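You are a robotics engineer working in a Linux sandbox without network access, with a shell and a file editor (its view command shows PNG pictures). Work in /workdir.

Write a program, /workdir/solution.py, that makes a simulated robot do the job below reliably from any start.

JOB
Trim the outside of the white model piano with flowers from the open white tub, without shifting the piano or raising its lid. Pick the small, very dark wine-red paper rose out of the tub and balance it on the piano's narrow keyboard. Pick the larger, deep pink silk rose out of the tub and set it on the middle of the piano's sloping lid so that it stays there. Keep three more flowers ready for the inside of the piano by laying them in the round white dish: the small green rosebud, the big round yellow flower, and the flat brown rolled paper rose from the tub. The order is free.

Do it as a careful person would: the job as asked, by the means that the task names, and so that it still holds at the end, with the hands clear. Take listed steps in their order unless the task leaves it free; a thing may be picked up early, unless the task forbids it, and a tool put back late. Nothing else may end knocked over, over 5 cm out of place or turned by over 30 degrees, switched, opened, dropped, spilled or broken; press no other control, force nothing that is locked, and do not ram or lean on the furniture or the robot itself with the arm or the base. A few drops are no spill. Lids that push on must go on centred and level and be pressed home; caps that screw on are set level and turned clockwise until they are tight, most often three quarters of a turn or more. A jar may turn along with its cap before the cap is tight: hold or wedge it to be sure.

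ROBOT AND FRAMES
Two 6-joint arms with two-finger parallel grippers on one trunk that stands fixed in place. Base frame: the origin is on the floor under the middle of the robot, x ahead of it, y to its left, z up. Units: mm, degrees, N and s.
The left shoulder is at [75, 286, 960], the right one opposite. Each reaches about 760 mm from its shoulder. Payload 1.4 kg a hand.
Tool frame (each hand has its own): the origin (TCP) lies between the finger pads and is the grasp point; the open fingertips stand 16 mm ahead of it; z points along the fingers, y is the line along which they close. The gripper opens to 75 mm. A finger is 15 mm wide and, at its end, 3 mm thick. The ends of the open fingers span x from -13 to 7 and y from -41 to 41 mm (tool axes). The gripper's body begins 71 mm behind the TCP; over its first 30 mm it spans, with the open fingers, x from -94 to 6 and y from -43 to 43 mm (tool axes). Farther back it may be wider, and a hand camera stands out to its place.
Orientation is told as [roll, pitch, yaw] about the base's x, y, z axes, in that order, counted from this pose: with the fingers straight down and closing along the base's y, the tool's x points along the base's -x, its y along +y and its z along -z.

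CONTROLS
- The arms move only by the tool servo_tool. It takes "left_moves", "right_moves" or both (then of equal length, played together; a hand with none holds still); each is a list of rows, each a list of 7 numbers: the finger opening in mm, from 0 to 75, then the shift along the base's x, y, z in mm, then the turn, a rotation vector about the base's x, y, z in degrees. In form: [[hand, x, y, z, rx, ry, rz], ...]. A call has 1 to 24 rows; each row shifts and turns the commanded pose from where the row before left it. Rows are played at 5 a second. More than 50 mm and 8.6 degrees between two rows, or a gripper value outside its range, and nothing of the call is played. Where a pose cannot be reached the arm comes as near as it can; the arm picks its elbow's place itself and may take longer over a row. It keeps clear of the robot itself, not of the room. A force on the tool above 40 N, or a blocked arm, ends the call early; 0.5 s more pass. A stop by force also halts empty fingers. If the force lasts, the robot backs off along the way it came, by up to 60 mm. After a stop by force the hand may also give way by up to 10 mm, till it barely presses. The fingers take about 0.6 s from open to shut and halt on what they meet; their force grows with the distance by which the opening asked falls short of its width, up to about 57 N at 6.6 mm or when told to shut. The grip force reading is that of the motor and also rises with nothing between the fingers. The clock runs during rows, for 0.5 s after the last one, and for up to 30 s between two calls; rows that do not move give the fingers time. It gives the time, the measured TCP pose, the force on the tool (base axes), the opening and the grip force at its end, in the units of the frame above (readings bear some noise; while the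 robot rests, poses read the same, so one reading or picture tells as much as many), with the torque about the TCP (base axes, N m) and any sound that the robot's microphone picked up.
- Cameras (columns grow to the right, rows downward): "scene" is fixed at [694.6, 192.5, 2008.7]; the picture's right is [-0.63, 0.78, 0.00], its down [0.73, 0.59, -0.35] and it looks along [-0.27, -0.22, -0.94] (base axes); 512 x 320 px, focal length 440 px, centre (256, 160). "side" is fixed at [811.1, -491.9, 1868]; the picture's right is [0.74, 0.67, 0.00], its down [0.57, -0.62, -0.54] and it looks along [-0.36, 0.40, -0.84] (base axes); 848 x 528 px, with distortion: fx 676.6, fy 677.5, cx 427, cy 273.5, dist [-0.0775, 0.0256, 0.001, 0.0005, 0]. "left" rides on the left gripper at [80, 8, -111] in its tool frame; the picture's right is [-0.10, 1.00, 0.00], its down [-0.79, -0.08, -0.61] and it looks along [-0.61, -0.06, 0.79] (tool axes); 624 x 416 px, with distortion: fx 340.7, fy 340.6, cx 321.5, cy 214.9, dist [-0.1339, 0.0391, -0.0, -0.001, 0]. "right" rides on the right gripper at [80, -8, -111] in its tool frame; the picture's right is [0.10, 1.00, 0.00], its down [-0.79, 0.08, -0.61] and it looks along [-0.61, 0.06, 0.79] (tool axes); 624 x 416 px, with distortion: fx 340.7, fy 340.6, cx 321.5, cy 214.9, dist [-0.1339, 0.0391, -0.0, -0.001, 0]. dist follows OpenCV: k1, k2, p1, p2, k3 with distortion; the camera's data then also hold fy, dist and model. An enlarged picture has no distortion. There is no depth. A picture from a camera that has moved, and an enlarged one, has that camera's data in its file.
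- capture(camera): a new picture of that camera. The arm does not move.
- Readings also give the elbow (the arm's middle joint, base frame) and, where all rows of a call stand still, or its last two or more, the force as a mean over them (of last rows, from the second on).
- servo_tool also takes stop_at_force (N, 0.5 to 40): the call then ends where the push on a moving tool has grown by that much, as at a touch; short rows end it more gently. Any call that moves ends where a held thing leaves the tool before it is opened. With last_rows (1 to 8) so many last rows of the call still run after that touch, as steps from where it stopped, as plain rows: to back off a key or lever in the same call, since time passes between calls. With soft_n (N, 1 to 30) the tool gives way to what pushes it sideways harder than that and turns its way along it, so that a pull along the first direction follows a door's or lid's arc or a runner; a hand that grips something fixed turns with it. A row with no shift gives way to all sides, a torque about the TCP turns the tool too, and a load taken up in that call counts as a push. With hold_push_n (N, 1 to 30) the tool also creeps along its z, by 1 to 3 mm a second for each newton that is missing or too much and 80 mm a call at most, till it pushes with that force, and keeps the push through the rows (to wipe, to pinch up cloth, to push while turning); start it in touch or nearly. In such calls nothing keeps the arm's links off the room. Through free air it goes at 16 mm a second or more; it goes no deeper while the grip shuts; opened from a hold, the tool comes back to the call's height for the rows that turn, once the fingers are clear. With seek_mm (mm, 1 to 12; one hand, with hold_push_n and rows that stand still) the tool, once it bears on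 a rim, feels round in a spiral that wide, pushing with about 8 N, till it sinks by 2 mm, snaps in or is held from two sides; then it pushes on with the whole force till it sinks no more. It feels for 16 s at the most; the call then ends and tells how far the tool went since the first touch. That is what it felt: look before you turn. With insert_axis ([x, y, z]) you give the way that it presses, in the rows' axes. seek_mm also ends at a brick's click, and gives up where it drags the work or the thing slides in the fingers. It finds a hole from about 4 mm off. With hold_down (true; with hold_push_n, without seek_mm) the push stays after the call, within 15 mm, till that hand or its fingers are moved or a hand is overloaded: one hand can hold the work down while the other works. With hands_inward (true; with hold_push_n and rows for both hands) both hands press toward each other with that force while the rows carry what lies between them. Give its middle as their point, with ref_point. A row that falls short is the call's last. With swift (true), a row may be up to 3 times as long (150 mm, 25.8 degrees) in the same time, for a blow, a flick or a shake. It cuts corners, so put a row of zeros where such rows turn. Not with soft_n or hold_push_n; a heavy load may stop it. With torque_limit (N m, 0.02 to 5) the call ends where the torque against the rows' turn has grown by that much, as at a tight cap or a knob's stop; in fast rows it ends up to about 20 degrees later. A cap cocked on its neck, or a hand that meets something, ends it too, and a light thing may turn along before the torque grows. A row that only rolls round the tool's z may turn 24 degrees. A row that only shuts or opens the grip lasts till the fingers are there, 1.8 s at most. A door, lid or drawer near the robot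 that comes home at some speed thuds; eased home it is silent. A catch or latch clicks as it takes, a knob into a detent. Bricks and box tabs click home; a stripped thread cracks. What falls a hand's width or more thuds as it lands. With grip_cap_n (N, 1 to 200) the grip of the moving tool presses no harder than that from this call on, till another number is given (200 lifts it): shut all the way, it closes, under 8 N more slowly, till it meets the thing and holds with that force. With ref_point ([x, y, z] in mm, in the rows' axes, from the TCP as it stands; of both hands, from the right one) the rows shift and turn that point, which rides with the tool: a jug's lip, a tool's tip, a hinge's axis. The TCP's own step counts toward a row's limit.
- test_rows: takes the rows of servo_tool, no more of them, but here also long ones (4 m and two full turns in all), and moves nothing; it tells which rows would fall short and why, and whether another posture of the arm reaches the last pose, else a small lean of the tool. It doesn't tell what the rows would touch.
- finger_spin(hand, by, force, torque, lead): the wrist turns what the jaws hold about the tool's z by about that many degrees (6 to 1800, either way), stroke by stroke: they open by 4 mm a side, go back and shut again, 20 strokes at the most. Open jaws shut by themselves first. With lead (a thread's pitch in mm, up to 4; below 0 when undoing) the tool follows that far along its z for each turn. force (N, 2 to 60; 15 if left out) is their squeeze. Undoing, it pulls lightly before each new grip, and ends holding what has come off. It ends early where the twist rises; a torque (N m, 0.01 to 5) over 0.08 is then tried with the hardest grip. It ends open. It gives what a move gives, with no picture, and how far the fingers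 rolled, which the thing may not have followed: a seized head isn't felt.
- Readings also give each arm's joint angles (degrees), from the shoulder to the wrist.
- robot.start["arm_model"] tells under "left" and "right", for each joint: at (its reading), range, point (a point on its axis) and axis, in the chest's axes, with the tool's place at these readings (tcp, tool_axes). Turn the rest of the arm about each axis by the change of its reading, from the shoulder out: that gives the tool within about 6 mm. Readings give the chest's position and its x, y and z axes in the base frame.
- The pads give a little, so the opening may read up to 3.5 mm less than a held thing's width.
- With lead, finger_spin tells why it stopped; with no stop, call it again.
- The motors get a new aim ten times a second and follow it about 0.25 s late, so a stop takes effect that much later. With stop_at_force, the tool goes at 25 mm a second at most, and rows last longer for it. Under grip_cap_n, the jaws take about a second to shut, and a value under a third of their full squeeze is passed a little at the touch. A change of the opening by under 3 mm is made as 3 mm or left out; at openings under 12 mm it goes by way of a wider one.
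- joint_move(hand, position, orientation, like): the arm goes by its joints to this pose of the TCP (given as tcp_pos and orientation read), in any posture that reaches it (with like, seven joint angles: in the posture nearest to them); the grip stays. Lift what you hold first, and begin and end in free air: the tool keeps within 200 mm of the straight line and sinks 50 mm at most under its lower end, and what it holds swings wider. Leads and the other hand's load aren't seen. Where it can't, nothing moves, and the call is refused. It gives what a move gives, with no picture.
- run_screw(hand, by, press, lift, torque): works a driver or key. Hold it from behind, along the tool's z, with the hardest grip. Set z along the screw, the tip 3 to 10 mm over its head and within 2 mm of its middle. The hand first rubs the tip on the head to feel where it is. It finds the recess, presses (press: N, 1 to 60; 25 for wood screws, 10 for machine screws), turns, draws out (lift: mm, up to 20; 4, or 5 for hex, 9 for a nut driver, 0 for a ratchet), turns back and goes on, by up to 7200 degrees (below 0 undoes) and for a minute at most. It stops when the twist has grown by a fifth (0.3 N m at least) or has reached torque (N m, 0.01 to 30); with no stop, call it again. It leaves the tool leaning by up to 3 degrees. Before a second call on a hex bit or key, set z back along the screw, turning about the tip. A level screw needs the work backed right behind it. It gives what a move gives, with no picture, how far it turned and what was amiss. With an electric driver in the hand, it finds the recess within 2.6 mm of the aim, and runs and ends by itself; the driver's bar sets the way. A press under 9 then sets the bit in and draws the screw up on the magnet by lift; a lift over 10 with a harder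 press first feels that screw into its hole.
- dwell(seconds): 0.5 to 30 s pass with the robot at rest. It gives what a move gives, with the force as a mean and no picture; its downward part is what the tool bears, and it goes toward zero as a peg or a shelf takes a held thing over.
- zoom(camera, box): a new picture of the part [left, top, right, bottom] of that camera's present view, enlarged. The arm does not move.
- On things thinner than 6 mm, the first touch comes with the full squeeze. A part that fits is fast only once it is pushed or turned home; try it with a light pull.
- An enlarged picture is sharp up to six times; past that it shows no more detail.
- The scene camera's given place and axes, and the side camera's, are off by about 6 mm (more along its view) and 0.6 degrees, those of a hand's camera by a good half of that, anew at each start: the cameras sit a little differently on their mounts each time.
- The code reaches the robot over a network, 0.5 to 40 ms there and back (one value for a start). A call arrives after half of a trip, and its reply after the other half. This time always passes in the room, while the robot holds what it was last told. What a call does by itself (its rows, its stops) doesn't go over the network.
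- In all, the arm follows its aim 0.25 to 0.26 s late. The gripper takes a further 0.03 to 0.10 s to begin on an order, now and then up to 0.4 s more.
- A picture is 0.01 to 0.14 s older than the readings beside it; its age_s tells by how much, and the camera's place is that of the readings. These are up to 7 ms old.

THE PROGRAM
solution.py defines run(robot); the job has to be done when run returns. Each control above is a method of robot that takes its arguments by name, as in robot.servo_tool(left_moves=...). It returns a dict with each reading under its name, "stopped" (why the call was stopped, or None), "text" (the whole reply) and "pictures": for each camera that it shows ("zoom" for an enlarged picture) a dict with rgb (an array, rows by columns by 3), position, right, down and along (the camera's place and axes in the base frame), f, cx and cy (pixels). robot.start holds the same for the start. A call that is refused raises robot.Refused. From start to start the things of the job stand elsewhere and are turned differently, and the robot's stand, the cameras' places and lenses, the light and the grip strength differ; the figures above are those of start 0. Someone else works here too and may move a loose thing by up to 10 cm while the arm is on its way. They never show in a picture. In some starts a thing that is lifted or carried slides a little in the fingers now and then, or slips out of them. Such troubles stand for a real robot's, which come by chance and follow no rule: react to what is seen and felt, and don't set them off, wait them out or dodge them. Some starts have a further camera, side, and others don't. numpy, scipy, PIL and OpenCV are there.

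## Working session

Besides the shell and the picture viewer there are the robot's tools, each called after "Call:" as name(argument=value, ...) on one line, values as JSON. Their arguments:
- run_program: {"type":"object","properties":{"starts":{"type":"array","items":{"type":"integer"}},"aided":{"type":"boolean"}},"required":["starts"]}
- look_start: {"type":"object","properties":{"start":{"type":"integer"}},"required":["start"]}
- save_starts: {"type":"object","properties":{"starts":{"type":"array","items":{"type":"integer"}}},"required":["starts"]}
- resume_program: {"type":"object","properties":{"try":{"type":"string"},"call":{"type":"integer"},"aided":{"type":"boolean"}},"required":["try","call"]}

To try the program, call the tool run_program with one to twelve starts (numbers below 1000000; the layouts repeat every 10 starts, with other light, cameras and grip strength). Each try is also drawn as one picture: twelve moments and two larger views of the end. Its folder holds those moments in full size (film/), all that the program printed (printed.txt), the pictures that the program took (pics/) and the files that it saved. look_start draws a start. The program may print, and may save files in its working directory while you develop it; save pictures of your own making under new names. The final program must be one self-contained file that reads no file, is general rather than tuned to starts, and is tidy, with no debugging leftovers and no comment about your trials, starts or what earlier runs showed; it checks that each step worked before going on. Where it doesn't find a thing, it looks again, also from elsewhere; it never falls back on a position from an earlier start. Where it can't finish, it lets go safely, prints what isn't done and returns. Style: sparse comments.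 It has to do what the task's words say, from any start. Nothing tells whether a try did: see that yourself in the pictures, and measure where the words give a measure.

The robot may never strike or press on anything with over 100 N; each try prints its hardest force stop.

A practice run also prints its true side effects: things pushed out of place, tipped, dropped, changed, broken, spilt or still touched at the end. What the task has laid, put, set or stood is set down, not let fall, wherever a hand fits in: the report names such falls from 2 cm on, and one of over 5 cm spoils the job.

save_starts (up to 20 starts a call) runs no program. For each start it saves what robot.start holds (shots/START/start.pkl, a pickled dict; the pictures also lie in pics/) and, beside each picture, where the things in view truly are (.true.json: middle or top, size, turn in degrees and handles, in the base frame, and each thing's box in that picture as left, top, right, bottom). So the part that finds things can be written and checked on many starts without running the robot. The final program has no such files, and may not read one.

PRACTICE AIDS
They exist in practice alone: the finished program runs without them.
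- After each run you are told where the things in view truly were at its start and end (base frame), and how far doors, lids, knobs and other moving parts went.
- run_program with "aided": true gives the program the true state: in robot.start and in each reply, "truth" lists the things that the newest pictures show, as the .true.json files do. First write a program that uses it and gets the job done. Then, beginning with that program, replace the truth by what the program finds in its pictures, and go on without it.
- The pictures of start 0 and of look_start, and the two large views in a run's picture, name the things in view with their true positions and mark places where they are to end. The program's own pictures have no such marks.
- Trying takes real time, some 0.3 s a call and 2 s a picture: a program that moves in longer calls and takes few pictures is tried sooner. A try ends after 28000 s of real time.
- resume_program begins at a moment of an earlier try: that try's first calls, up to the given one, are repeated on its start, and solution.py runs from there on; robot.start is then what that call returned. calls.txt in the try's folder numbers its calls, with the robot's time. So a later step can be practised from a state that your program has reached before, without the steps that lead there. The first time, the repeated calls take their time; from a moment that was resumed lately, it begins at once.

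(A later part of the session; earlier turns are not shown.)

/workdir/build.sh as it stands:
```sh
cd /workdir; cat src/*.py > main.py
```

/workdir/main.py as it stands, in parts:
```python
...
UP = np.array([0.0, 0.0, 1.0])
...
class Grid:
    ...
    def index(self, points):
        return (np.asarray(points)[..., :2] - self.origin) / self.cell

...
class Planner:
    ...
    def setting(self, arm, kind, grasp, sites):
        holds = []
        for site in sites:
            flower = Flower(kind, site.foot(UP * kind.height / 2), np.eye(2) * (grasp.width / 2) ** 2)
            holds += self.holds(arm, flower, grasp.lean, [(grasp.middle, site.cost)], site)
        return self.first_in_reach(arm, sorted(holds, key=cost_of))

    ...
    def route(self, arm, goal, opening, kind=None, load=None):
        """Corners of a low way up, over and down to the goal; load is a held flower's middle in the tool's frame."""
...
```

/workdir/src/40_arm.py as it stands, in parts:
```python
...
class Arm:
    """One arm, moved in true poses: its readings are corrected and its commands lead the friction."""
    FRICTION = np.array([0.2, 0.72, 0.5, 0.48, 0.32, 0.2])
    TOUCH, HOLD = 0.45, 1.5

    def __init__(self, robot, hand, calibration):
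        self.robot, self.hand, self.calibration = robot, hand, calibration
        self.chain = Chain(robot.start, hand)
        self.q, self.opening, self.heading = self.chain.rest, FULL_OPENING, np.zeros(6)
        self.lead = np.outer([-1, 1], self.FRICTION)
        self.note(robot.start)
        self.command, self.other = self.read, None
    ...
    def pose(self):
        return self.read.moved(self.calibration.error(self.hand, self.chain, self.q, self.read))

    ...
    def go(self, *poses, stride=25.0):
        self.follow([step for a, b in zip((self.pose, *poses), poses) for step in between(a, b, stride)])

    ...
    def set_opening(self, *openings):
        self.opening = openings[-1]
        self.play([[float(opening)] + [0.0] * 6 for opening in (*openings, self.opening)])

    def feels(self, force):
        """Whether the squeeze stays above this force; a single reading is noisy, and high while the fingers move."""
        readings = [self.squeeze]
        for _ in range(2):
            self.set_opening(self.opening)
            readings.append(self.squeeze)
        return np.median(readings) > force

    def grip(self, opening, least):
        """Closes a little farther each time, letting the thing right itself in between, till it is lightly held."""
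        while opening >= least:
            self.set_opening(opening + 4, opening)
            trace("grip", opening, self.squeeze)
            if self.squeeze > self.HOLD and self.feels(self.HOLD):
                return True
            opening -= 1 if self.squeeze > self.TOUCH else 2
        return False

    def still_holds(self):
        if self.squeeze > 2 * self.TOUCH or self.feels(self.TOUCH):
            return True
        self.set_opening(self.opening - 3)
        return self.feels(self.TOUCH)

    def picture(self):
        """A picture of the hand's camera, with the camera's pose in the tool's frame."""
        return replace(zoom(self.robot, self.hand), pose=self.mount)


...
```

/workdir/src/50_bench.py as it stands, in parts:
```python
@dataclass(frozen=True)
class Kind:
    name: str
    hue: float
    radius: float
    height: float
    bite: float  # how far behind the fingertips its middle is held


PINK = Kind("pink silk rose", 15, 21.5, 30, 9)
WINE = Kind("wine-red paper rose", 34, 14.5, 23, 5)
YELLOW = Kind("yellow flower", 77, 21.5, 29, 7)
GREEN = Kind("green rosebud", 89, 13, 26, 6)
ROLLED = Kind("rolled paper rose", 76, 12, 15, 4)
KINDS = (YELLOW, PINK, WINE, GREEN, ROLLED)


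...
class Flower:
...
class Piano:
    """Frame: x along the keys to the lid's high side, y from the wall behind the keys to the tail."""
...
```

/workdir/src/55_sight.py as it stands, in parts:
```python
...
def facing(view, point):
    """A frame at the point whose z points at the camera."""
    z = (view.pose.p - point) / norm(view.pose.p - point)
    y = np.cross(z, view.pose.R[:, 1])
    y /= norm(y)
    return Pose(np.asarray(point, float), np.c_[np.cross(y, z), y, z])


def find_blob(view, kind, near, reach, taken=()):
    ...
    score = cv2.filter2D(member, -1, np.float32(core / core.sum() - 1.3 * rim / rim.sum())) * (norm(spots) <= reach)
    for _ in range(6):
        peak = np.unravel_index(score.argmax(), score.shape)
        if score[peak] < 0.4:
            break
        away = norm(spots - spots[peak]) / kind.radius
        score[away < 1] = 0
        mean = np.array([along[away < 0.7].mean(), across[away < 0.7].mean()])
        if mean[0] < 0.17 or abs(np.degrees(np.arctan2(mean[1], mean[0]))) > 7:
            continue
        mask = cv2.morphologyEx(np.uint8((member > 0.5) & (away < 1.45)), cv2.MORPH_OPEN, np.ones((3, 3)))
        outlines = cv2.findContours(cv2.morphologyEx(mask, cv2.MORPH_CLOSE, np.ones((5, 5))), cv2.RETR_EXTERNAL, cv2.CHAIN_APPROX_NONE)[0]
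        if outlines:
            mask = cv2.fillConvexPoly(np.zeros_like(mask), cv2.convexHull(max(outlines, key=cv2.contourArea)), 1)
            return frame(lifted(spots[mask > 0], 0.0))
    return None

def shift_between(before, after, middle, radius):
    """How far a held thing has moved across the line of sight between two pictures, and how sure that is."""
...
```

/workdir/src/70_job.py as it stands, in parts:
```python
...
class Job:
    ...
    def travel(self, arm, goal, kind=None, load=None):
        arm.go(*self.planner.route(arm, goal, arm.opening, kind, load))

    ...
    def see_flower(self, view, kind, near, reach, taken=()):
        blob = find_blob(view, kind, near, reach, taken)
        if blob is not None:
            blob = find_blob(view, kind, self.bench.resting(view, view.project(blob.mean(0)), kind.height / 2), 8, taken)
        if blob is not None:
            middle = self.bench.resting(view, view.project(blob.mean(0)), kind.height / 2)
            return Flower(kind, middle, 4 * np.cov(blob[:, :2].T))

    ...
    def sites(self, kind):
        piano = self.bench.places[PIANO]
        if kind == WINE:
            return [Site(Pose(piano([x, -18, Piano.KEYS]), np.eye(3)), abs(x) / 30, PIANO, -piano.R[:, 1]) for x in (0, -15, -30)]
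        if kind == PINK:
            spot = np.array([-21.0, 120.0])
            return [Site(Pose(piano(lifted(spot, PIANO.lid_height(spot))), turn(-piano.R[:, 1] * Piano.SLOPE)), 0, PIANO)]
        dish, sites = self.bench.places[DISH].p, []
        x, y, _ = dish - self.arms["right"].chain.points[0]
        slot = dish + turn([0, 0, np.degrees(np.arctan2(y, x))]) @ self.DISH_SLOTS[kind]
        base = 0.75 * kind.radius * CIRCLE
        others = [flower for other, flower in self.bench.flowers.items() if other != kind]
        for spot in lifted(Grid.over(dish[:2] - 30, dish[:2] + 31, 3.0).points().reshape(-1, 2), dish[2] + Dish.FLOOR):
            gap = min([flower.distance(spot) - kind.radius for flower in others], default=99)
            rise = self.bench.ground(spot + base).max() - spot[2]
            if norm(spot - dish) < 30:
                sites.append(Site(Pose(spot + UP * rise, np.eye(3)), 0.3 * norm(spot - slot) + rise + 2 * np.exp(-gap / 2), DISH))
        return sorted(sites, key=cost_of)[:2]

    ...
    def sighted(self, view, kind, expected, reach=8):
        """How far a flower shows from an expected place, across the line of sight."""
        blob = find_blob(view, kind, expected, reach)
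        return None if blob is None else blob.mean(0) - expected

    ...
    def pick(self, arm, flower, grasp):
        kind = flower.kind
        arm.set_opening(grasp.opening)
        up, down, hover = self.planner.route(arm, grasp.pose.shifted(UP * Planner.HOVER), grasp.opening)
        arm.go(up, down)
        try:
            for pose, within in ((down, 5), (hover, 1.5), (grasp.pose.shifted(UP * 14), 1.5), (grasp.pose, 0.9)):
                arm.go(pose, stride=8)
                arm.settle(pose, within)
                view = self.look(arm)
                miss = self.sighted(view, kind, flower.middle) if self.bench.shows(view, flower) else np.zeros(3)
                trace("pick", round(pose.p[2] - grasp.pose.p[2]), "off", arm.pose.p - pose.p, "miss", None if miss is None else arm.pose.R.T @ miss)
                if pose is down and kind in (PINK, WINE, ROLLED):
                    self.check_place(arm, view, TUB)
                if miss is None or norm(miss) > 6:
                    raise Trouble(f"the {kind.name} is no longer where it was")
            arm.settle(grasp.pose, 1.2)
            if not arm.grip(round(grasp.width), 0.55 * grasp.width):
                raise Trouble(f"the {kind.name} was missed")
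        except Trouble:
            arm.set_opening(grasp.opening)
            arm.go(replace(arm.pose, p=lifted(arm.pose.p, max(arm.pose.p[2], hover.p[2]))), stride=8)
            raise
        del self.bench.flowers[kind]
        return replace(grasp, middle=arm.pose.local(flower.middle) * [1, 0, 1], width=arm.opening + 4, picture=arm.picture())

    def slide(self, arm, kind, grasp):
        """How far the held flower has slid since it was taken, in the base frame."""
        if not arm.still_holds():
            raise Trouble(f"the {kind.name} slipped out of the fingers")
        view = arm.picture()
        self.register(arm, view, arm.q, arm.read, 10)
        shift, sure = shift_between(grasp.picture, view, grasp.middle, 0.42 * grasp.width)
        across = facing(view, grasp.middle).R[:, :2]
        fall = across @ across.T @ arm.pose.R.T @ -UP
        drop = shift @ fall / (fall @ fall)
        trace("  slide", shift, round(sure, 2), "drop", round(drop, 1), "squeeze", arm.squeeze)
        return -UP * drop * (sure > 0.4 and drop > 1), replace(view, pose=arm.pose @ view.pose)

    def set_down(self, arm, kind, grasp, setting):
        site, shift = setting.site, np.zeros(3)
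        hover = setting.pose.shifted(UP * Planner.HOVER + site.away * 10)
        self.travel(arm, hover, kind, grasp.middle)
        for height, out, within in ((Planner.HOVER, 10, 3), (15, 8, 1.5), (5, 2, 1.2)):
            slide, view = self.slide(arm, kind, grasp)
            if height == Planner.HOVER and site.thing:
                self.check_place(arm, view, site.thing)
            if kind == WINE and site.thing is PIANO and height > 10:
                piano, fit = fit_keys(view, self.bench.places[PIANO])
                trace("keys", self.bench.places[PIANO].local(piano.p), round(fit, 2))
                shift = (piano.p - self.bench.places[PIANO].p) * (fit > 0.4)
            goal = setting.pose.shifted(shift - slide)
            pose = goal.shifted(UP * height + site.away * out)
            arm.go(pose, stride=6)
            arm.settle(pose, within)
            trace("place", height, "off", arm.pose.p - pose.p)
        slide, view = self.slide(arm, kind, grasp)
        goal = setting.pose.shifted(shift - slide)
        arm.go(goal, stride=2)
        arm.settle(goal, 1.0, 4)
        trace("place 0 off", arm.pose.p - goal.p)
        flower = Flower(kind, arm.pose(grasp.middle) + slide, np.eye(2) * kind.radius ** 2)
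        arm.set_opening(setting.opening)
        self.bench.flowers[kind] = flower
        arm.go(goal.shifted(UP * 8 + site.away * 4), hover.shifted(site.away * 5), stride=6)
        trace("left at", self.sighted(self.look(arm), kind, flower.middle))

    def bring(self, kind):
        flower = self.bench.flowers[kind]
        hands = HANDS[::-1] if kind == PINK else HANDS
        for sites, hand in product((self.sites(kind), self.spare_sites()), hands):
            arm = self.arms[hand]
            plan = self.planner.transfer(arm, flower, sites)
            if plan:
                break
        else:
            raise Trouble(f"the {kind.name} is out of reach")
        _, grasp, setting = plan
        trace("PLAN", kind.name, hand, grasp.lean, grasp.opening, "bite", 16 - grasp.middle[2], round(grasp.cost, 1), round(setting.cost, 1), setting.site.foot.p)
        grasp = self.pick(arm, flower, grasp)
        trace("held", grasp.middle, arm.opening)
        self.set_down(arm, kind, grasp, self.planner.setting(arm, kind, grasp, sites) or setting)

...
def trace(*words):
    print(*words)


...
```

View /workdir/v/a.png

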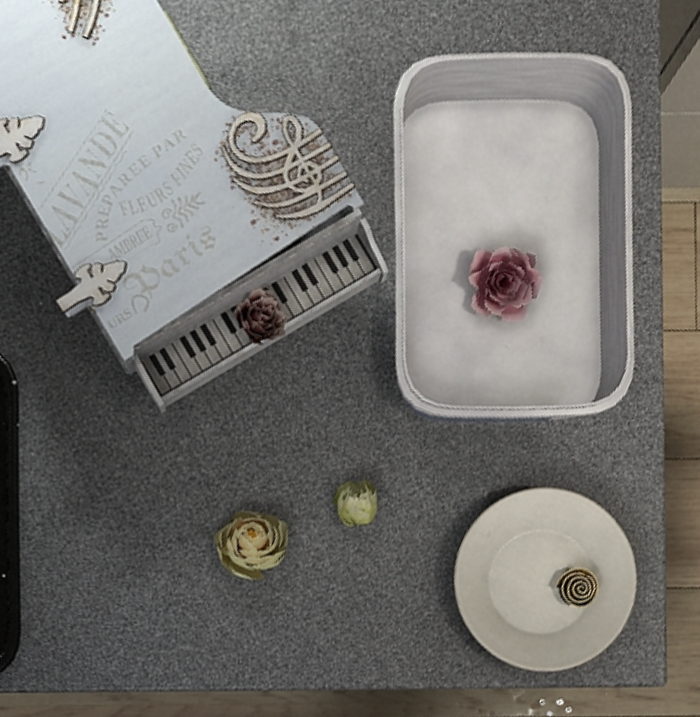

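```bash
cd /workdir && python3 - <<'E'
p='src/50_bench.py';s=open(p).read()
i=s.index("@dataclass(frozen=True)");j=s.index("KINDS =")
s=s[:i]+'''@dataclass(frozen=True)
class Kind:
    name: str
    hue: float
    radius: float
    height: float
    bite: float  # how far behind the fingertips its middle is held
    squeeze: float


PINK = Kind("pink silk rose", 15, 21.5, 30, 9, 2.0)
WINE = Kind("wine-red paper rose", 34, 14, 23, 5, 1.5)
YELLOW = Kind("yellow flower", 76, 21.5, 29, 7, 2.0)
GREEN = Kind("green rosebud", 89, 13, 26, 6, 2.0)
ROLLED = Kind("rolled paper rose", 73, 12, 15, 4, 2.5)
'''+s[j:]
open(p,'w').write(s)
p='src/55_sight.py';s=open(p).read()
s=s.replace("mean[0]))) > 7:","mean[0]))) > 9:")
open(p,'w').write(s)
p='src/40_arm.py';s=open(p).read()
i=s.index("    def grip(");j=s.index("    def still_holds")
s=s[:i]+'''    def grip(self, widest, least, force):
        """Closes a little farther each time, letting the thing right itself in between, till it is lightly held."""
        for opening in range(round(widest), round(least), -1):
            self.set_opening(opening + 3, opening)
            trace("grip", opening, self.squeeze)
            if self.squeeze > force and self.feels(force):
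                return True
        return False

    def release(self, opening):
        self.set_opening(*range(self.opening + 3, max(opening, self.opening + 3) + 1, 3))

'''+s[j:]
s=s.replace("TOUCH, HOLD = 0.45, 1.5","TOUCH = 0.45")
open(p,'w').write(s)
p='src/70_job.py';s=open(p).read()
s=s.replace("arm.grip(round(grasp.width), 0.55 * grasp.width)","arm.grip(grasp.width + 2, 0.55 * grasp.width, kind.squeeze)")
s=s.replace("arm.set_opening(setting.opening)","arm.release(setting.opening)")
s=s.replace("            return Flower(kind, middle, 4 * np.cov(blob[:, :2].T))","            ellipse = np.cov(blob[:, :2].T)\n            return Flower(kind, middle, ellipse * kind.radius ** 2 / np.sqrt(np.linalg.det(ellipse)))")
s=s.replace("piano([x, -18, Piano.KEYS])","piano([x, -14, Piano.KEYS])")
s=s.replace(", width=arm.opening + 4, picture=arm.picture())",", width=arm.opening + 4)")
i=s.index("        shift, sure = shift_between");j=s.index("    def set_down")
s=s[:i]+'''        grasp.picture = grasp.picture or view
        shift, sure = shift_between(grasp.picture, view, grasp.middle, 0.42 * grasp.width)
        across = facing(view, grasp.middle).R[:, :2]
        fall = across @ across.T @ arm.pose.R.T @ -UP
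        drop = shift @ fall / (fall @ fall)
        miss = self.sighted(view, kind, grasp.middle)
        trace("@", kind.name, arm.pose(grasp.middle), "shift", shift, round(sure, 2), "drop", round(drop, 1), "blob", miss, None if miss is None else round(miss @ fall / (fall @ fall), 1), "N", arm.squeeze)
        return -UP * drop * (sure > 0.4 and drop > 1), replace(view, pose=arm.pose @ view.pose)

'''+s[j:]
s=s.replace('''        trace("held", grasp.middle, arm.opening)
''','''        trace("@", kind.name, arm.pose(grasp.middle), "held", grasp.middle, arm.opening)
''')
s=s.replace('''        self.travel(arm, hover, kind, grasp.middle)
''','''        up, down, _ = self.planner.route(arm, hover, arm.opening, kind, grasp.middle)
        arm.go(up, stride=15)
        self.slide(arm, kind, grasp)
        arm.go(down, hover)
''')
open(p,'w').write(s)
E
sh build.sh; python3 -c "import main"
```

```text
(no output)
```

Call:
run_program(starts=[0,2], aided=true)

```text
start 0: the program ran to its end; ended at 454 s after 344 calls; force stops 0; side effects: trim flower on the floor; spare flower broken; trim flower was dropped, not set down; pink silk rose was let fall 96 cm into its place; picture: runs/024_start0/film.png
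truly, at the start (base frame, mm): wine-red paper rose middle [584.0, -74.0, 775.0], turned -90.0 degrees; piano keyboard top [483.0, 47.0, 821.0], turned -60.0 degrees; pink silk rose middle [510.0, -100.0, 778.0], turned -90.0 degrees; piano lid top top [592.0, 135.0, 873.0], turned -60.0 degrees; green rosebud middle [377.0, 18.0, 773.0], turned -36.0 degrees; trinket dish middle [329.0, -153.0, 772.0], turned -173.0 degrees; yellow ranunculus middle [309.0, 85.0, 775.0], turned -179.0 degrees; rolled paper rose middle [584.0, -127.0, 771.0], turned -90.0 degrees; tall support block middle [520.0, 68.0, 853.0], turned -60.0 degrees; flower tub middle [530.0, -100.0, 789.0], turned -90.0 degrees; black tub lid middle [380.0, 260.0, 762.0], turned -90.0 degrees; piano lid middle [564.0, 113.0, 873.0], turned to 11.9 degrees (shut 12.0, open 96.0); model piano middle [570.0, 100.0, 808.0], turned -60.0 degrees; tall support block middle [625.0, 129.0, 853.0], turned -60.0 degrees
truly, at the end (base frame, mm): wine-red paper rose middle [483.0, 50.0, 833.0], turned -124.0 degrees; piano keyboard top [486.0, 48.0, 821.0], turned -60.0 degrees; pink silk rose middle [194.0, -438.0, 15.0], turned -141.0 degrees; piano lid top top [594.0, 137.0, 873.0], turned -60.0 degrees; green rosebud middle [308.0, -146.0, 781.0], turned -107.0 degrees; trinket dish middle [327.0, -154.0, 772.0], turned -171.0 degrees; yellow ranunculus middle [346.0, -147.0, 783.0], turned 154.0 degrees; rolled paper rose middle [321.0, -172.0, 776.0], turned -19.0 degrees; wooden plaque middle [350.0, 600.0, 766.0], turned -90.0 degrees; black tub lid middle [380.0, 260.0, 762.0], turned -90.0 degrees; wooden craft stick middle [350.0, 700.0, 761.0], turned -90.0 degrees; sanding block middle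 [350.0, 800.0, 776.0], turned -90.0 degrees
truly, parts that move: piano lid turns from 12 (shut) to 96 (open) degrees: 11.9 at the start, 11.9 to 11.9 on the way, 11.9 at the end
the pink silk rose is no longer where it was
the right arm finds no way to [383. 129. 820.]
not done: ['pink silk rose']

start 2: the program ran to its end; ended at 499 s after 397 calls; force stops 0; side effects: spare flower broken; picture: runs/024_start2/film.png
truly, at the start (base frame, mm): wine-red paper rose middle [584.0, -74.0, 775.0], turned -90.0 degrees; piano keyboard top [483.0, 47.0, 821.0], turned -60.0 degrees; pink silk rose middle [510.0, -100.0, 778.0], turned -90.0 degrees; piano lid top top [591.0, 135.0, 873.0], turned -60.0 degrees; green rosebud middle [385.0, -13.0, 773.0], turned 98.0 degrees; trinket dish middle [334.0, -121.0, 772.0], turned -122.0 degrees; yellow ranunculus middle [355.0, 51.0, 775.0], turned 101.0 degrees; rolled paper rose middle [584.0, -127.0, 771.0], turned -90.0 degrees; tall support block middle [520.0, 68.0, 853.0], turned -60.0 degrees; black tub lid middle [380.0, 260.0, 762.0], turned -90.0 degrees; piano lid middle [564.0, 113.0, 873.0], turned to 11.9 degrees (shut 12.0, open 96.0); flower tub middle [530.0, -100.0, 789.0], turned -90.0 degrees; model piano middle [570.0, 100.0, 808.0], turned -60.0 degrees; tall support block middle [625.0, 129.0, 853.0], turned -60.0 degrees; glass mixing mat middle [613.0, 318.0, 762.0], turned -90.0 degrees
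truly, at the end (base frame, mm): wine-red paper rose middle [481.0, 47.0, 830.0], turned -146.0 degrees; piano keyboard top [484.0, 48.0, 821.0], turned -60.0 degrees; pink silk rose middle [585.0, 136.0, 887.0], turned -106.0 degrees; piano lid top top [593.0, 136.0, 873.0], turned -60.0 degrees; green rosebud middle [313.0, -117.0, 781.0], turned 34.0 degrees; trinket dish middle [333.0, -122.0, 772.0], turned -122.0 degrees; yellow ranunculus middle [346.0, -114.0, 783.0], turned 55.0 degrees; rolled paper rose middle [330.0, -141.0, 776.0], turned -96.0 degrees; wooden plaque middle [350.0, 600.0, 766.0], turned -90.0 degrees; black tub lid middle [380.0, 260.0, 762.0], turned -90.0 degrees; wooden craft stick middle [350.0, 700.0, 761.0], turned -90.0 degrees; sanding block middle [350.0, 800.0, 776.0], turned -90.0 degrees; low spacer block middle [613.0, 451.0, 768.0], turned -97.0 degrees
truly, parts that move: piano lid turns from 12 (shut) to 96 (open) degrees: 11.9 at the start, 11.9 to 11.9 on the way, 11.9 at the end
the right arm cannot reach [ 575. -132.  823.]
the wine-red paper rose was missed
not done: []
```

```bash
cd /workdir && cat > tr.py <<'E'
import sys,glob,re
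r=glob.glob(f'/workdir/runs/{sys.argv[1]}*')[0]
lo,hi=(int(sys.argv[2]),int(sys.argv[3])) if len(sys.argv)>3 else (0,99999)
out=[];g=[]
for l in open(r+'/trace.txt'):
    w=l.split()
    if not w or not w[0].isdigit(): out.append(l.rstrip());continue
    if not lo<=int(w[0])<=hi: continue
    if w[1]=='grip': g.append(f'{w[2]}:{w[3]}');continue
    if w[1]=='STOPPED' and 'held thing' in l: g.append('!');continue
    if w[1]=='true' and g: g.append('('+w[2][0]+' '+' '.join(re.findall(r'-?\d+',l)[1:])+')');continue
    if g: out.append('  grip '+' '.join(g));g=[]
    if w[1]=='true':
        s='('+w[2]+' '+' '.join(re.findall(r'-?\d+',l)[1:])+')'
        if out and out[-1].startswith('  T'): out[-1]+=s
        else: out.append(f'  T{w[0]} '+s)
        continue
    out.append(re.sub(r'\s+',' ',l).replace('[ ','[').replace(' ]',']')[:150])
print('\n'.join(o if len(o)<420 else o[:200]+' ... '+o[-200:] for o in out))
E
python3 tr.py 024_start0
```

```text
30 mount [82.9 -7.4 -111.6] 
43 mount [78.9 8.2 -108.6] 
43 PLAN pink silk rose left (30, 0) 55 bite 9.0 9.2 9.1 [597.8 130.8 872.9] 
48 pick 77 off [2.7 -0.7 2.6] miss [0. 0. 0.] 
48 check tub 0.54 0.79 [1.5 -5.1 0.] 
  T49 (pink 467 -79 778 -91 0)
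56 pick 35 off [-1.3 2.9 -3.5] miss None 
58 PRINT the pink silk rose is no longer where it was 
68 PLAN pink silk rose right (15, 6) 56 bite 6.0 20.2 10.2 [384. 132. 759.8] 
72 pick 43 off [1.7 -2.3 -1.1] miss [0. 0. 0.] 
72 check tub 0.45 0.68 [0.7 2.3 0.] 
75 pick 35 off [-0.1 -1.1 0.9] miss [0. 0. 0.] 
78 pick 14 off [-0.2 -0.2 -1.8] miss [0. 0. 0.] 
  T79 (pink 466 -78 778 -91 0)
81 pick 0 off [-0.2 -0.1 1.4] miss [0. 0. 0.] 
  T84 (rolled 583 -127 771 -90 0)
  grip 48:0.0 47:0.1 46:0.1 45:0.1 44:0.3 ! 43:0.2 ! 42:0.9 (r 584 -127 771 -90 0) 41:9.9 (p 466 -77 778 -92 0) (p 467 -77 778 -93 1) ! 40:0.8 ! 39:1.0 ! 38:0.8 37:1.7 ! 36:1.8 ! 35:1.9 ! 34:2.6
102 @ pink true-est [-10.3 3.2 0.2] tilt 1 held [-0.3 -0. 10.7] 34 
102 PRINT the right arm finds no way to [383. 129. 820.] 
  T103 (pink 194 -448 986 -132 16)(pink 194 -448 987 -132 16)
112 PLAN rolled paper rose right (25, -6) 33 bite 1.0 11.8 11.2 [330.7 -176.3 767.8] 
  grip ! (p 194 -448 986 -133 16)
114 SOUND thud 
  T114 (pink 194 -438 15 -141 0)
117 pick 56 off [-2.1 -1.1 -0.7] miss [0.2 0.8 0.] 
117 check tub 0.36 0.8 [-0.9 -0.6 0.] 
121 pick 35 off [0.5 -0.4 0.7] miss [0.7 1.3 0.2] 
131 pick 14 off [0. -2. -0.2] miss [-0.3 -0.2 -0.2] 
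  T133 (wine 586 -73 775 -90 0)(rolled 586 -126 771 -90 0)(tub 532 -99 789 -90 0)
139 pick 0 off [-0.5 -0.2 0.] miss [-1.2 2.6 -0.9] 
  T140 (rolled 586 -129 771 -89 0)
  grip 26:0.2 25:0.1 (r 586 -128 771 -89 0) 24:0.2 ! 23:0.0 22:0.2 21:0.1 20:6.9
148 @ rolled true-est [-7.5 4.2 0.7] tilt 0 held [3.7 0. 17.4] 20 
  T149 (rolled 586 -128 846 -88 1)
150 @ rolled true-est [-7.4 4. 0.1] tilt 1 shift [0. 0. 0.] 1.0 drop 0.0 blob [-1.6 -0.2 -1.] -2.3 N 7.5 
  T151 (rolled 324 -176 812 -22 1)
152 @ rolled true-est [-7.4 4.3 1.8] tilt 1 shift [0. 0. 0.] 0.89 drop 0.0 blob [-1.4 -0.1 -0.9] -2.0 N 7.2 
152 check dish 0.73 1.0 [0.2 0.7 0.] 
  T153 (rolled 322 -173 811 -22 1)
153 place 35.0 off [-0.8 -1. -0.4] 
154 @ rolled true-est [-7.7 4.5 1.2] tilt 1 shift [0. 0. 0.] 0.89 drop 0.0 blob [-1.4 -0.1 -0.9] -2.0 N 6.7 
  T155 (rolled 323 -173 792 -22 1)
155 place 15 off [-0.1 -0.6 0.3] 
156 @ rolled true-est [-7.6 4. 1.4] tilt 1 shift [0.3 -0. 0.2] 0.87 drop 0.5 blob [-1.4 -0.2 -0.8] -1.9 N 7.6 
  T157 (rolled 324 -172 782 -22 1)
157 place 5 off [0.6 -0.8 0.2] 
158 @ rolled true-est [-7.4 5.2 1.5] tilt 1 shift [0.3 -0. 0.2] 0.82 drop 0.5 blob [-1. -0.3 -0.6] -1.4 N 7.0 
  T159 (rolled 322 -172 776 -21 0)
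159 place 0 off [-0.5 -0.5 -0.4] 
162 left at [0. 1.3 1.2] 
172 PLAN green rosebud right (10, 0) 41 bite 6.0 4.8 11.4 [318.7 -146.3 767.8] 
177 pick 35 off [1.2 -0.1 0.4] miss [2. 0.4 1.] 
179 pick 35 off [0.3 -0.8 0.3] miss [2. 0.4 1.] 
181 pick 14 off [0.8 -0.2 -0.8] miss [2. 0.3 1.2] 
191 pick 0 off [0.8 0.7 1.5] miss [2. 0.3 1.3] 
  grip 28:0.1 27:0.0 26:0.1 25:0.2 24:0.4 23:0.8 22:0.4 ! 21:2.1 ! 20:4.7
206 @ green true-est [-10. 1.6 0.2] tilt 0 held [-1.5 0. 9.5] 20 
  T207 (green 377 18 798 -35 0)
208 @ green true-est [-9.3 1.6 0.2] tilt 0 shift [0. 0. 0.] 1.0 drop 0.0 blob [1.4 1.2 0.9] 2.2 N 4.2 
  T209 (green 310 -142 816 -108 0)
210 @ green true-est [-8.6 2.7 0.3] tilt 0 shift [0.4 0.4 0.2] 0.51 drop 0.6 blob [2.6 -3.3 2.] 4.9 N 3.9 
210 check dish 0.65 0.95 [0.9 0.4 0.] 
  T211 (green 312 -143 816 -109 0)
211 place 35.0 off [1.3 0.5 0.4] 
212 @ green true-est [-7.8 2.8 -0.3] tilt 0 shift [0.4 0.4 0.2] 0.51 drop 0.6 blob [2.9 -3.3 2.2] 5.4 N 4.3 
  T213 (green 310 -144 795 -109 0)
213 place 15 off [-0.8 -0.4 -0.7] 
214 @ green true-est [-8.1 2.8 0.] tilt 0 shift [0. 0. 0.] 0.63 drop 0.0 blob [1.6 -0. 1.1] 2.8 N 4.2 
  T215 (green 310 -144 785 -109 0)
215 place 5 off [-0.2 -0.3 -0.8] 
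216 @ green true-est [-8.2 2.7 -0.1] tilt 0 shift [0.3 -0. 0.2] 0.55 drop 0.6 blob [1.1 -0.3 0.8] 1.9 N 4.3 
  T217 (green 310 -144 781 -109 0)
217 place 0 off [-0.3 -0.7 -0.] 
  T218 (green 308 -146 781 -107 0)(dish 327 -154 772 -171 0)(rolled 321 -172 776 -19 1)
220 left at [-3.3 -1.2 -1.8] 
229 PLAN yellow flower right (0, 0) 56 bite 7.0 6.7 14.4 [353.2 -147. 770.7] 
234 pick 35 off [1.5 -1.2 -2.5] miss [1.3 0.8 0.7] 
236 pick 35 off [0.8 0.6 0.3] miss [1.4 0.7 0.7] 
240 pick 14 off [0.4 0.2 0.2] miss [1.3 0.9 0.7] 
245 pick 0 off [0.2 0.1 0.1] miss [1.3 1.2 0.8] 
  T246 (yellow 311 84 775 -178 0)
  grip 44:0.0 43:0.1 42:0.1 41:0.2 ! 40:1.4 ! 39:0.7 ! 38:0.4 37:4.5
255 @ yellow true-est [-7.1 -0.2 0.7] tilt 0 held [-1.9 0. 9.3] 37 
  T256 (yellow 310 83 828 -177 0)
257 @ yellow true-est [-6.5 -1.1 0.5] tilt 0 shift [0. 0. 0.] 1.0 drop 0.0 blob [-0.1 1.3 -0.1] -0.5 N 1.6 
  T258 (yellow 346 -146 821 154 0)
259 @ yellow true-est [-7. -0.2 -0.1] tilt 0 shift [0. 0. 0.] 0.72 drop 0.0 blob [0.3 0.6 0.2] 0.6 N 1.4 
259 check dish 0.7 0.99 [0.3 0.2 0.] 
  T260 (yellow 346 -147 819 154 0)
260 place 35.0 off [-0.7 -0. -1.3] 
261 @ yellow true-est [-6.5 0.1 0.2] tilt 0 shift [0. 0. 0.] 0.71 drop 0.0 blob [0.2 0.8 0.1] 0.4 N 1.7 
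  T262 (yellow 346 -147 799 154 0)(yellow 347 -147 801 154 0)
263 place 15 off [0.4 -0.2 0.2] 
264 @ yellow true-est [-6.2 0.3 0.9] tilt 0 shift [0. 0. 0.] 0.8 drop 0.0 blob [0.5 -0.6 0.4] 1.1 N 1.5 
  T265 (yellow 347 -147 791 154 0)
265 place 5 off [-0.5 0.1 -0.] 
266 @ yellow true-est [-6.2 0. 0.7] tilt 0 shift [0. 0. 0.] 0.76 drop 0.0 blob [-0. -0.8 0.] 0.1 N 1.3 
  T267 (yellow 347 -147 785 154 0)
267 place 0 off [-0.1 0.5 -0.2] 
  T268 (yellow 346 -147 783 154 6)
270 left at [-3.8 -2.6 -2.6] 
279 PLAN wine-red paper rose right (40, 0) 44 bite 5.0 7.8 7.5 [491.6 46.6 820.8] 
284 pick 35 off [1.3 -2.5 0.3] miss [0.2 0.9 0.] 
284 check tub 0.4 0.5 [0.2 2.1 0.] 
286 pick 35 off [0.8 -0.9 -0.9] miss [0.3 1.2 0.] 
288 pick 14 off [0.7 -0.5 1.2] miss [0. 0. 0.] 
296 pick 0 off [-0.1 -0.7 -0.3] miss [0. 0. 0.] 
  grip 31:0.0 30:0.1 (w 586 -74 775 -93 3) 29:0.7 (w 587 -73 775 -94 0) 28:0.1 27:0.2 ! (w 588 -73 775 -94 0) 26:1.0 (w 587 -73 775 -94 0) 25:0.4 ! (w 590 -70 775 -86 21) 24:0.0 ! 23:1.1 ! 22:1.1 21:1.2 20:1.7
310 @ wine true-est [-7.9 5.8 0.7] tilt 19 held [0.5 0. 12.2] 20 
  T311 (wine 593 -69 925 -87 13)
312 @ wine true-est [-7.3 5.3 0.9] tilt 13 shift [0. 0. 0.] 1.0 drop 0.0 blob [-1.3 1.1 -0.9] -1.6 N 1.5 
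  T313 (wine 475 46 866 -112 20)
314 @ wine true-est [-7.2 2.9 0.6] tilt 20 shift [0. 0. 0.] 0.71 drop 0.0 blob [-1.7 0.1 -1.1] -2.1 N 1.2 
314 check piano 0.3 0.43 [-6.2 -0.5 0.] 
314 keys [1.2 -1.8 0.6] 0.92 
  T315 (wine 473 40 863 -112 21)(wine 477 44 872 -112 20)(wine 476 43 870 -112 20)
317 place 35.0 off [0.2 0.2 1.5] 
318 @ wine true-est [-6.2 2.6 0.6] tilt 20 shift [0. 0. 0.] 0.66 drop 0.0 blob [-1.3 0.2 -0.9] -1.7 N 1.7 
318 keys [1.1 -1.6 0.6] 0.92 
  T319 (wine 477 44 848 -112 20)
319 place 15 off [-0.4 0.7 -0.9] 
320 @ wine true-est [-6.4 2.6 1.2] tilt 20 shift [0. 0. 0.] 0.85 drop 0.0 blob [-1.4 0.4 -0.9] -1.7 N 2.2 
  T321 (wine 480 45 836 -113 17)(wine 481 45 836 -113 17)(wine 481 45 838 -112 18)(piano 571 100 808 -60 0)(wine 481 45 835 -114 14)(wine 481 46 838 -113 14)
327 place 5 off [-1.1 -0. -0.] 
328 @ wine true-est [-7. 2.9 0.9] tilt 14 shift [1.7 0.2 1.1] 0.58 drop 2.1 blob [-1. 0.2 -0.7] -1.3 N 1.3 
  T329 (wine 482 47 837 -114 14)(piano 572 101 808 -60 0)(wine 482 47 835 -114 16)(wine 484 48 835 -114 17)(piano 573 102 808 -60 0)
331 place 0 off [0.5 0.3 -0.3] 
  T332 (wine 483 50 833 -124 8)
334 left at [-0.7 2.4 1.3] 
344 PRINT not done: ['pink silk rose'] 
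344 real 451 cpu 80 
```

```bash
cd /workdir && python3 tr.py 024_start2 | grep -v -E "place (35|15)|pick (35|14)" | awk '/PLAN green/{s=1}/PLAN wine/{s=0}!s' | cut -c1-330
```

```text
32 mount [77.8 -6. -110.5] 
45 mount [79.8 9.2 -106.9] 
45 PLAN pink silk rose left (40, 0) 58 bite 6.0 10.9 7.7 [579.4 131.4 875.8] 
50 pick 65 off [0.9 0.4 1.1] miss [-0.1 0.2 -0.] 
50 check tub 0.5 0.61 [0.5 -1.5 0.] 
71 pick 0 off [-1.2 0.4 -3.4] miss [0. 0. 0.] 
  grip 46:0.1 45:0.1 44:0.1 ! 43:0.6 ! 42:2.6 ! 41:1.0 ! 40:1.5 ! 39:1.6 ! 38:1.7 ! 37:2.1
89 @ pink true-est [6.9 1.8 -2.7] tilt 0 held [0.9 0. 10.6] 37 
  T90 (pink 511 -101 930 -90 8)
91 @ pink true-est [7.3 1.1 -3.4] tilt 8 shift [0. 0. 0.] 1.0 drop 0.0 blob [1.1 0.6 0.8] 1.3 N 1.9 
  T92 (pink 582 136 922 -106 11)
93 @ pink true-est [5.9 0.3 -2.8] tilt 11 shift [0. 0. 0.] 0.78 drop 0.0 blob [1.1 0.3 0.7] 1.3 N 2.1 
93 check piano 0.45 0.72 [3.7 -5.2 0.] 
  T94 (pink 582 135 920 -106 11)
95 @ pink true-est [5.6 0.7 -3.2] tilt 11 shift [0. 0. 0.] 0.8 drop 0.0 blob [1.1 0.3 0.7] 1.3 N 2.1 
  T96 (pink 582 135 899 -106 11)(pink 582 134 902 -106 11)
98 @ pink true-est [5.3 0.4 -3.5] tilt 11 shift [0. 0. 0.] 0.73 drop 0.0 blob [0.6 0.1 0.4] 0.8 N 2.5 
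  T99 (pink 584 136 894 -106 11)
99 place 5 off [0.3 0.3 1.] 
100 @ pink true-est [5.8 1.6 -2.5] tilt 11 shift [0. 0. 0.] 0.74 drop 0.0 blob [0.7 0.1 0.5] 0.8 N 1.6 
  T101 (pink 583 134 887 -106 12)(pink 584 135 887 -106 11)(pink 585 135 888 -106 11)
103 place 0 off [0.5 -0.1 0.4] 
  T104 (pink 584 135 887 -106 12)
106 left at [-0.4 0.4 -1.5] 
117 PLAN rolled paper rose right (10, -6) 40 bite 1.0 9.6 9.8 [322.3 -143. 770.7] 
124 pick 55 off [-5.9 -3.9 -2.6] miss [0. 0. 0.] 
124 check tub 0.48 0.79 [-0.9 -3.4 0.] 
126 PRINT the right arm cannot reach [575. -132. 823.] 
138 PLAN rolled paper rose right (15, -6) 39 bite 1.0 9.9 9.8 [322.3 -143. 770.7] 
143 pick 55 off [2.8 -0.5 -2.2] miss [0. 0. 0.] 
143 check tub 0.45 0.81 [-0.2 -3.4 0.] 
162 pick 0 off [0.4 0.1 0.5] miss [0. 0. 0.] 
  grip 25:0.1 24:0.1 (r 585 -127 771 -89 0) 23:0.0 22:2.9
168 @ rolled true-est [6.9 3. -2.3] tilt 0 held [0.4 0. 13.5] 22 
  T169 (rolled 571 -132 829 -89 4)
170 @ rolled true-est [-7.1 -2. -20.5] tilt 4 shift [0. 0. 0.] 1.0 drop 0.0 blob [-0.7 0.7 -0.5] -1.1 N 2.6 
  T171 (rolled 331 -142 810 -96 0)
172 @ rolled true-est [8.5 3.2 -2.3] tilt 0 shift [0. 0. 0.] 0.8 drop 0.0 blob [-0.2 0.6 -0.1] -0.2 N 3.5 
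172 check dish 0.65 1.0 [-0. -0.2 0.] 
  T173 (rolled 331 -140 809 -96 0)
174 @ rolled true-est [7.9 3.4 -2.6] tilt 0 shift [0. 0. 0.] 0.78 drop 0.0 blob [-0.2 0.6 -0.1] -0.2 N 2.8 
  T175 (rolled 331 -139 793 -96 0)(rolled 331 -139 792 -96 1)(rolled 332 -140 792 -96 1)(rolled 330 -141 790 -96 0)(rolled 332 -137 792 -96 1)(rolled 330 -140 790 -96 1)
181 @ rolled true-est [8.4 3. -2.1] tilt 1 shift [0.3 -0. 0.2] 0.71 drop 0.5 blob [0.1 0.5 0.] 0.2 N 3.3 
  T182 (rolled 330 -140 782 -96 0)
182 place 5 off [-0.5 -0.4 0.8] 
183 @ rolled true-est [8.6 3.1 -2.3] tilt 0 shift [0.3 -0. 0.2] 0.67 drop 0.5 blob [0.4 0.4 0.2] 0.6 N 3.0 
  T184 (rolled 331 -140 776 -96 0)
184 place 0 off [-0. 0.2 0.3] 
  T185 (dish 334 -122 772 -123 0)
187 left at [-0. 0.2 0.1] 
300 PLAN wine-red paper rose right (40, 0) 41 bite 5.0 7.4 7.0 [474. 46. 823.7] 
305 check tub 0.38 0.57 [-2. 1.8 0.] 
317 pick 0 off [-0.1 0.6 -0.4] miss [0. 0. 0.] 
  T318 (wine 584 -74 775 -94 0)
  grip 29:0.1 (w 585 -74 775 -93 1) 28:0.6 ! (w 584 -72 775 -94 1) 27:0.1 (w 585 -72 775 -93 5) 26:0.8 ! (w 585 -71 775 -93 3) 25:0.4 ! (w 586 -71 775 -93 4) 24:1.3 23:1.1 ! (w 588 -69 775 -83 19) (t  ...  -86 20) (t 530 -98 789 -90 0) 19:0.1 (w 590 -67 776 -86 18) 18:0.4 ! (w 593 -66 776 -88 26) (t 531 -97 789 -89 0) 17:0.1 ! (
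333 PRINT the wine-red paper rose was missed 
345 PLAN wine-red paper rose right (40, 0) 41 bite 5.0 7.7 6.9 [474. 46. 823.7] 
350 check tub 0.34 0.63 [5.4 0.8 0.] 
359 pick 0 off [0. 0.1 0.7] miss [0. 0. 0.] 
  T360 (wine 579 -58 770 -107 62)
  grip 28:0.1 (w 577 -58 770 -107 62) 27:0.4 (w 579 -58 770 -107 63) (t 532 -97 789 -89 0) 26:1.3 (w 579 -57 770 -106 62) 25:0.6 (w 578 -57 770 -105 63) 24:0.8 ! 23:1.8
367 @ wine true-est [8.9 1.3 -7.2] tilt 62 held [-2.1 -0. 10.] 23 
  T368 (wine 578 -54 920 -104 60)
369 @ wine true-est [8. 1.7 -8.4] tilt 60 shift [0. 0. 0.] 1.0 drop 0.0 blob [5.4 -0.6 3.6] 6.5 N 1.0 
  T370 (wine 471 44 861 -149 62)
371 @ wine true-est [8.2 0.8 -7.9] tilt 62 shift [0.4 0.4 0.2] 0.26 drop 0.4 blob [3.8 -1.7 2.6] 4.8 N 1.0 
371 check piano 0.24 0.41 [-6. -1.9 0.] 
371 keys [0.4 -0.4 -0.2] 0.91 
  T372 (wine 473 43 861 -149 62)
373 @ wine true-est [8.4 0.5 -8.2] tilt 62 shift [0.2 9.2 -0.3] 0.25 drop -0.1 blob [3.8 -1.5 2.6] 4.8 N 1.6 
373 keys [0.4 -0.5 0.1] 0.91 
  T374 (wine 475 41 842 -149 62)
375 @ wine true-est [7.8 0.5 -7.9] tilt 62 shift [-0.3 0. -0.2] 0.58 drop -0.4 blob [4.8 -1.1 3.2] 6.0 N 1.6 
  T376 (wine 480 45 832 -149 62)
376 place 5 off [-0.4 0.8 0.] 
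377 @ wine true-est [7.9 0.2 -8.2] tilt 62 shift [0. 0. 0.] 0.5 drop 0.0 blob [5. -1.5 3.4] 6.3 N 1.3 
  T378 (wine 481 47 831 -147 60)(pink 585 136 887 -106 12)(piano 571 101 808 -60 0)(wine 482 47 831 -147 61)(pink 586 136 887 -106 12)
382 place 0 off [1.7 1.1 1.6] 
  T383 (wine 482 47 830 -146 59)(wine 481 47 830 -146 60)(pink 585 136 887 -106 12)
385 left at [-1.1 -2.5 -5.] 
397 PRINT not done: [] 
397 real 490 cpu 77 
```

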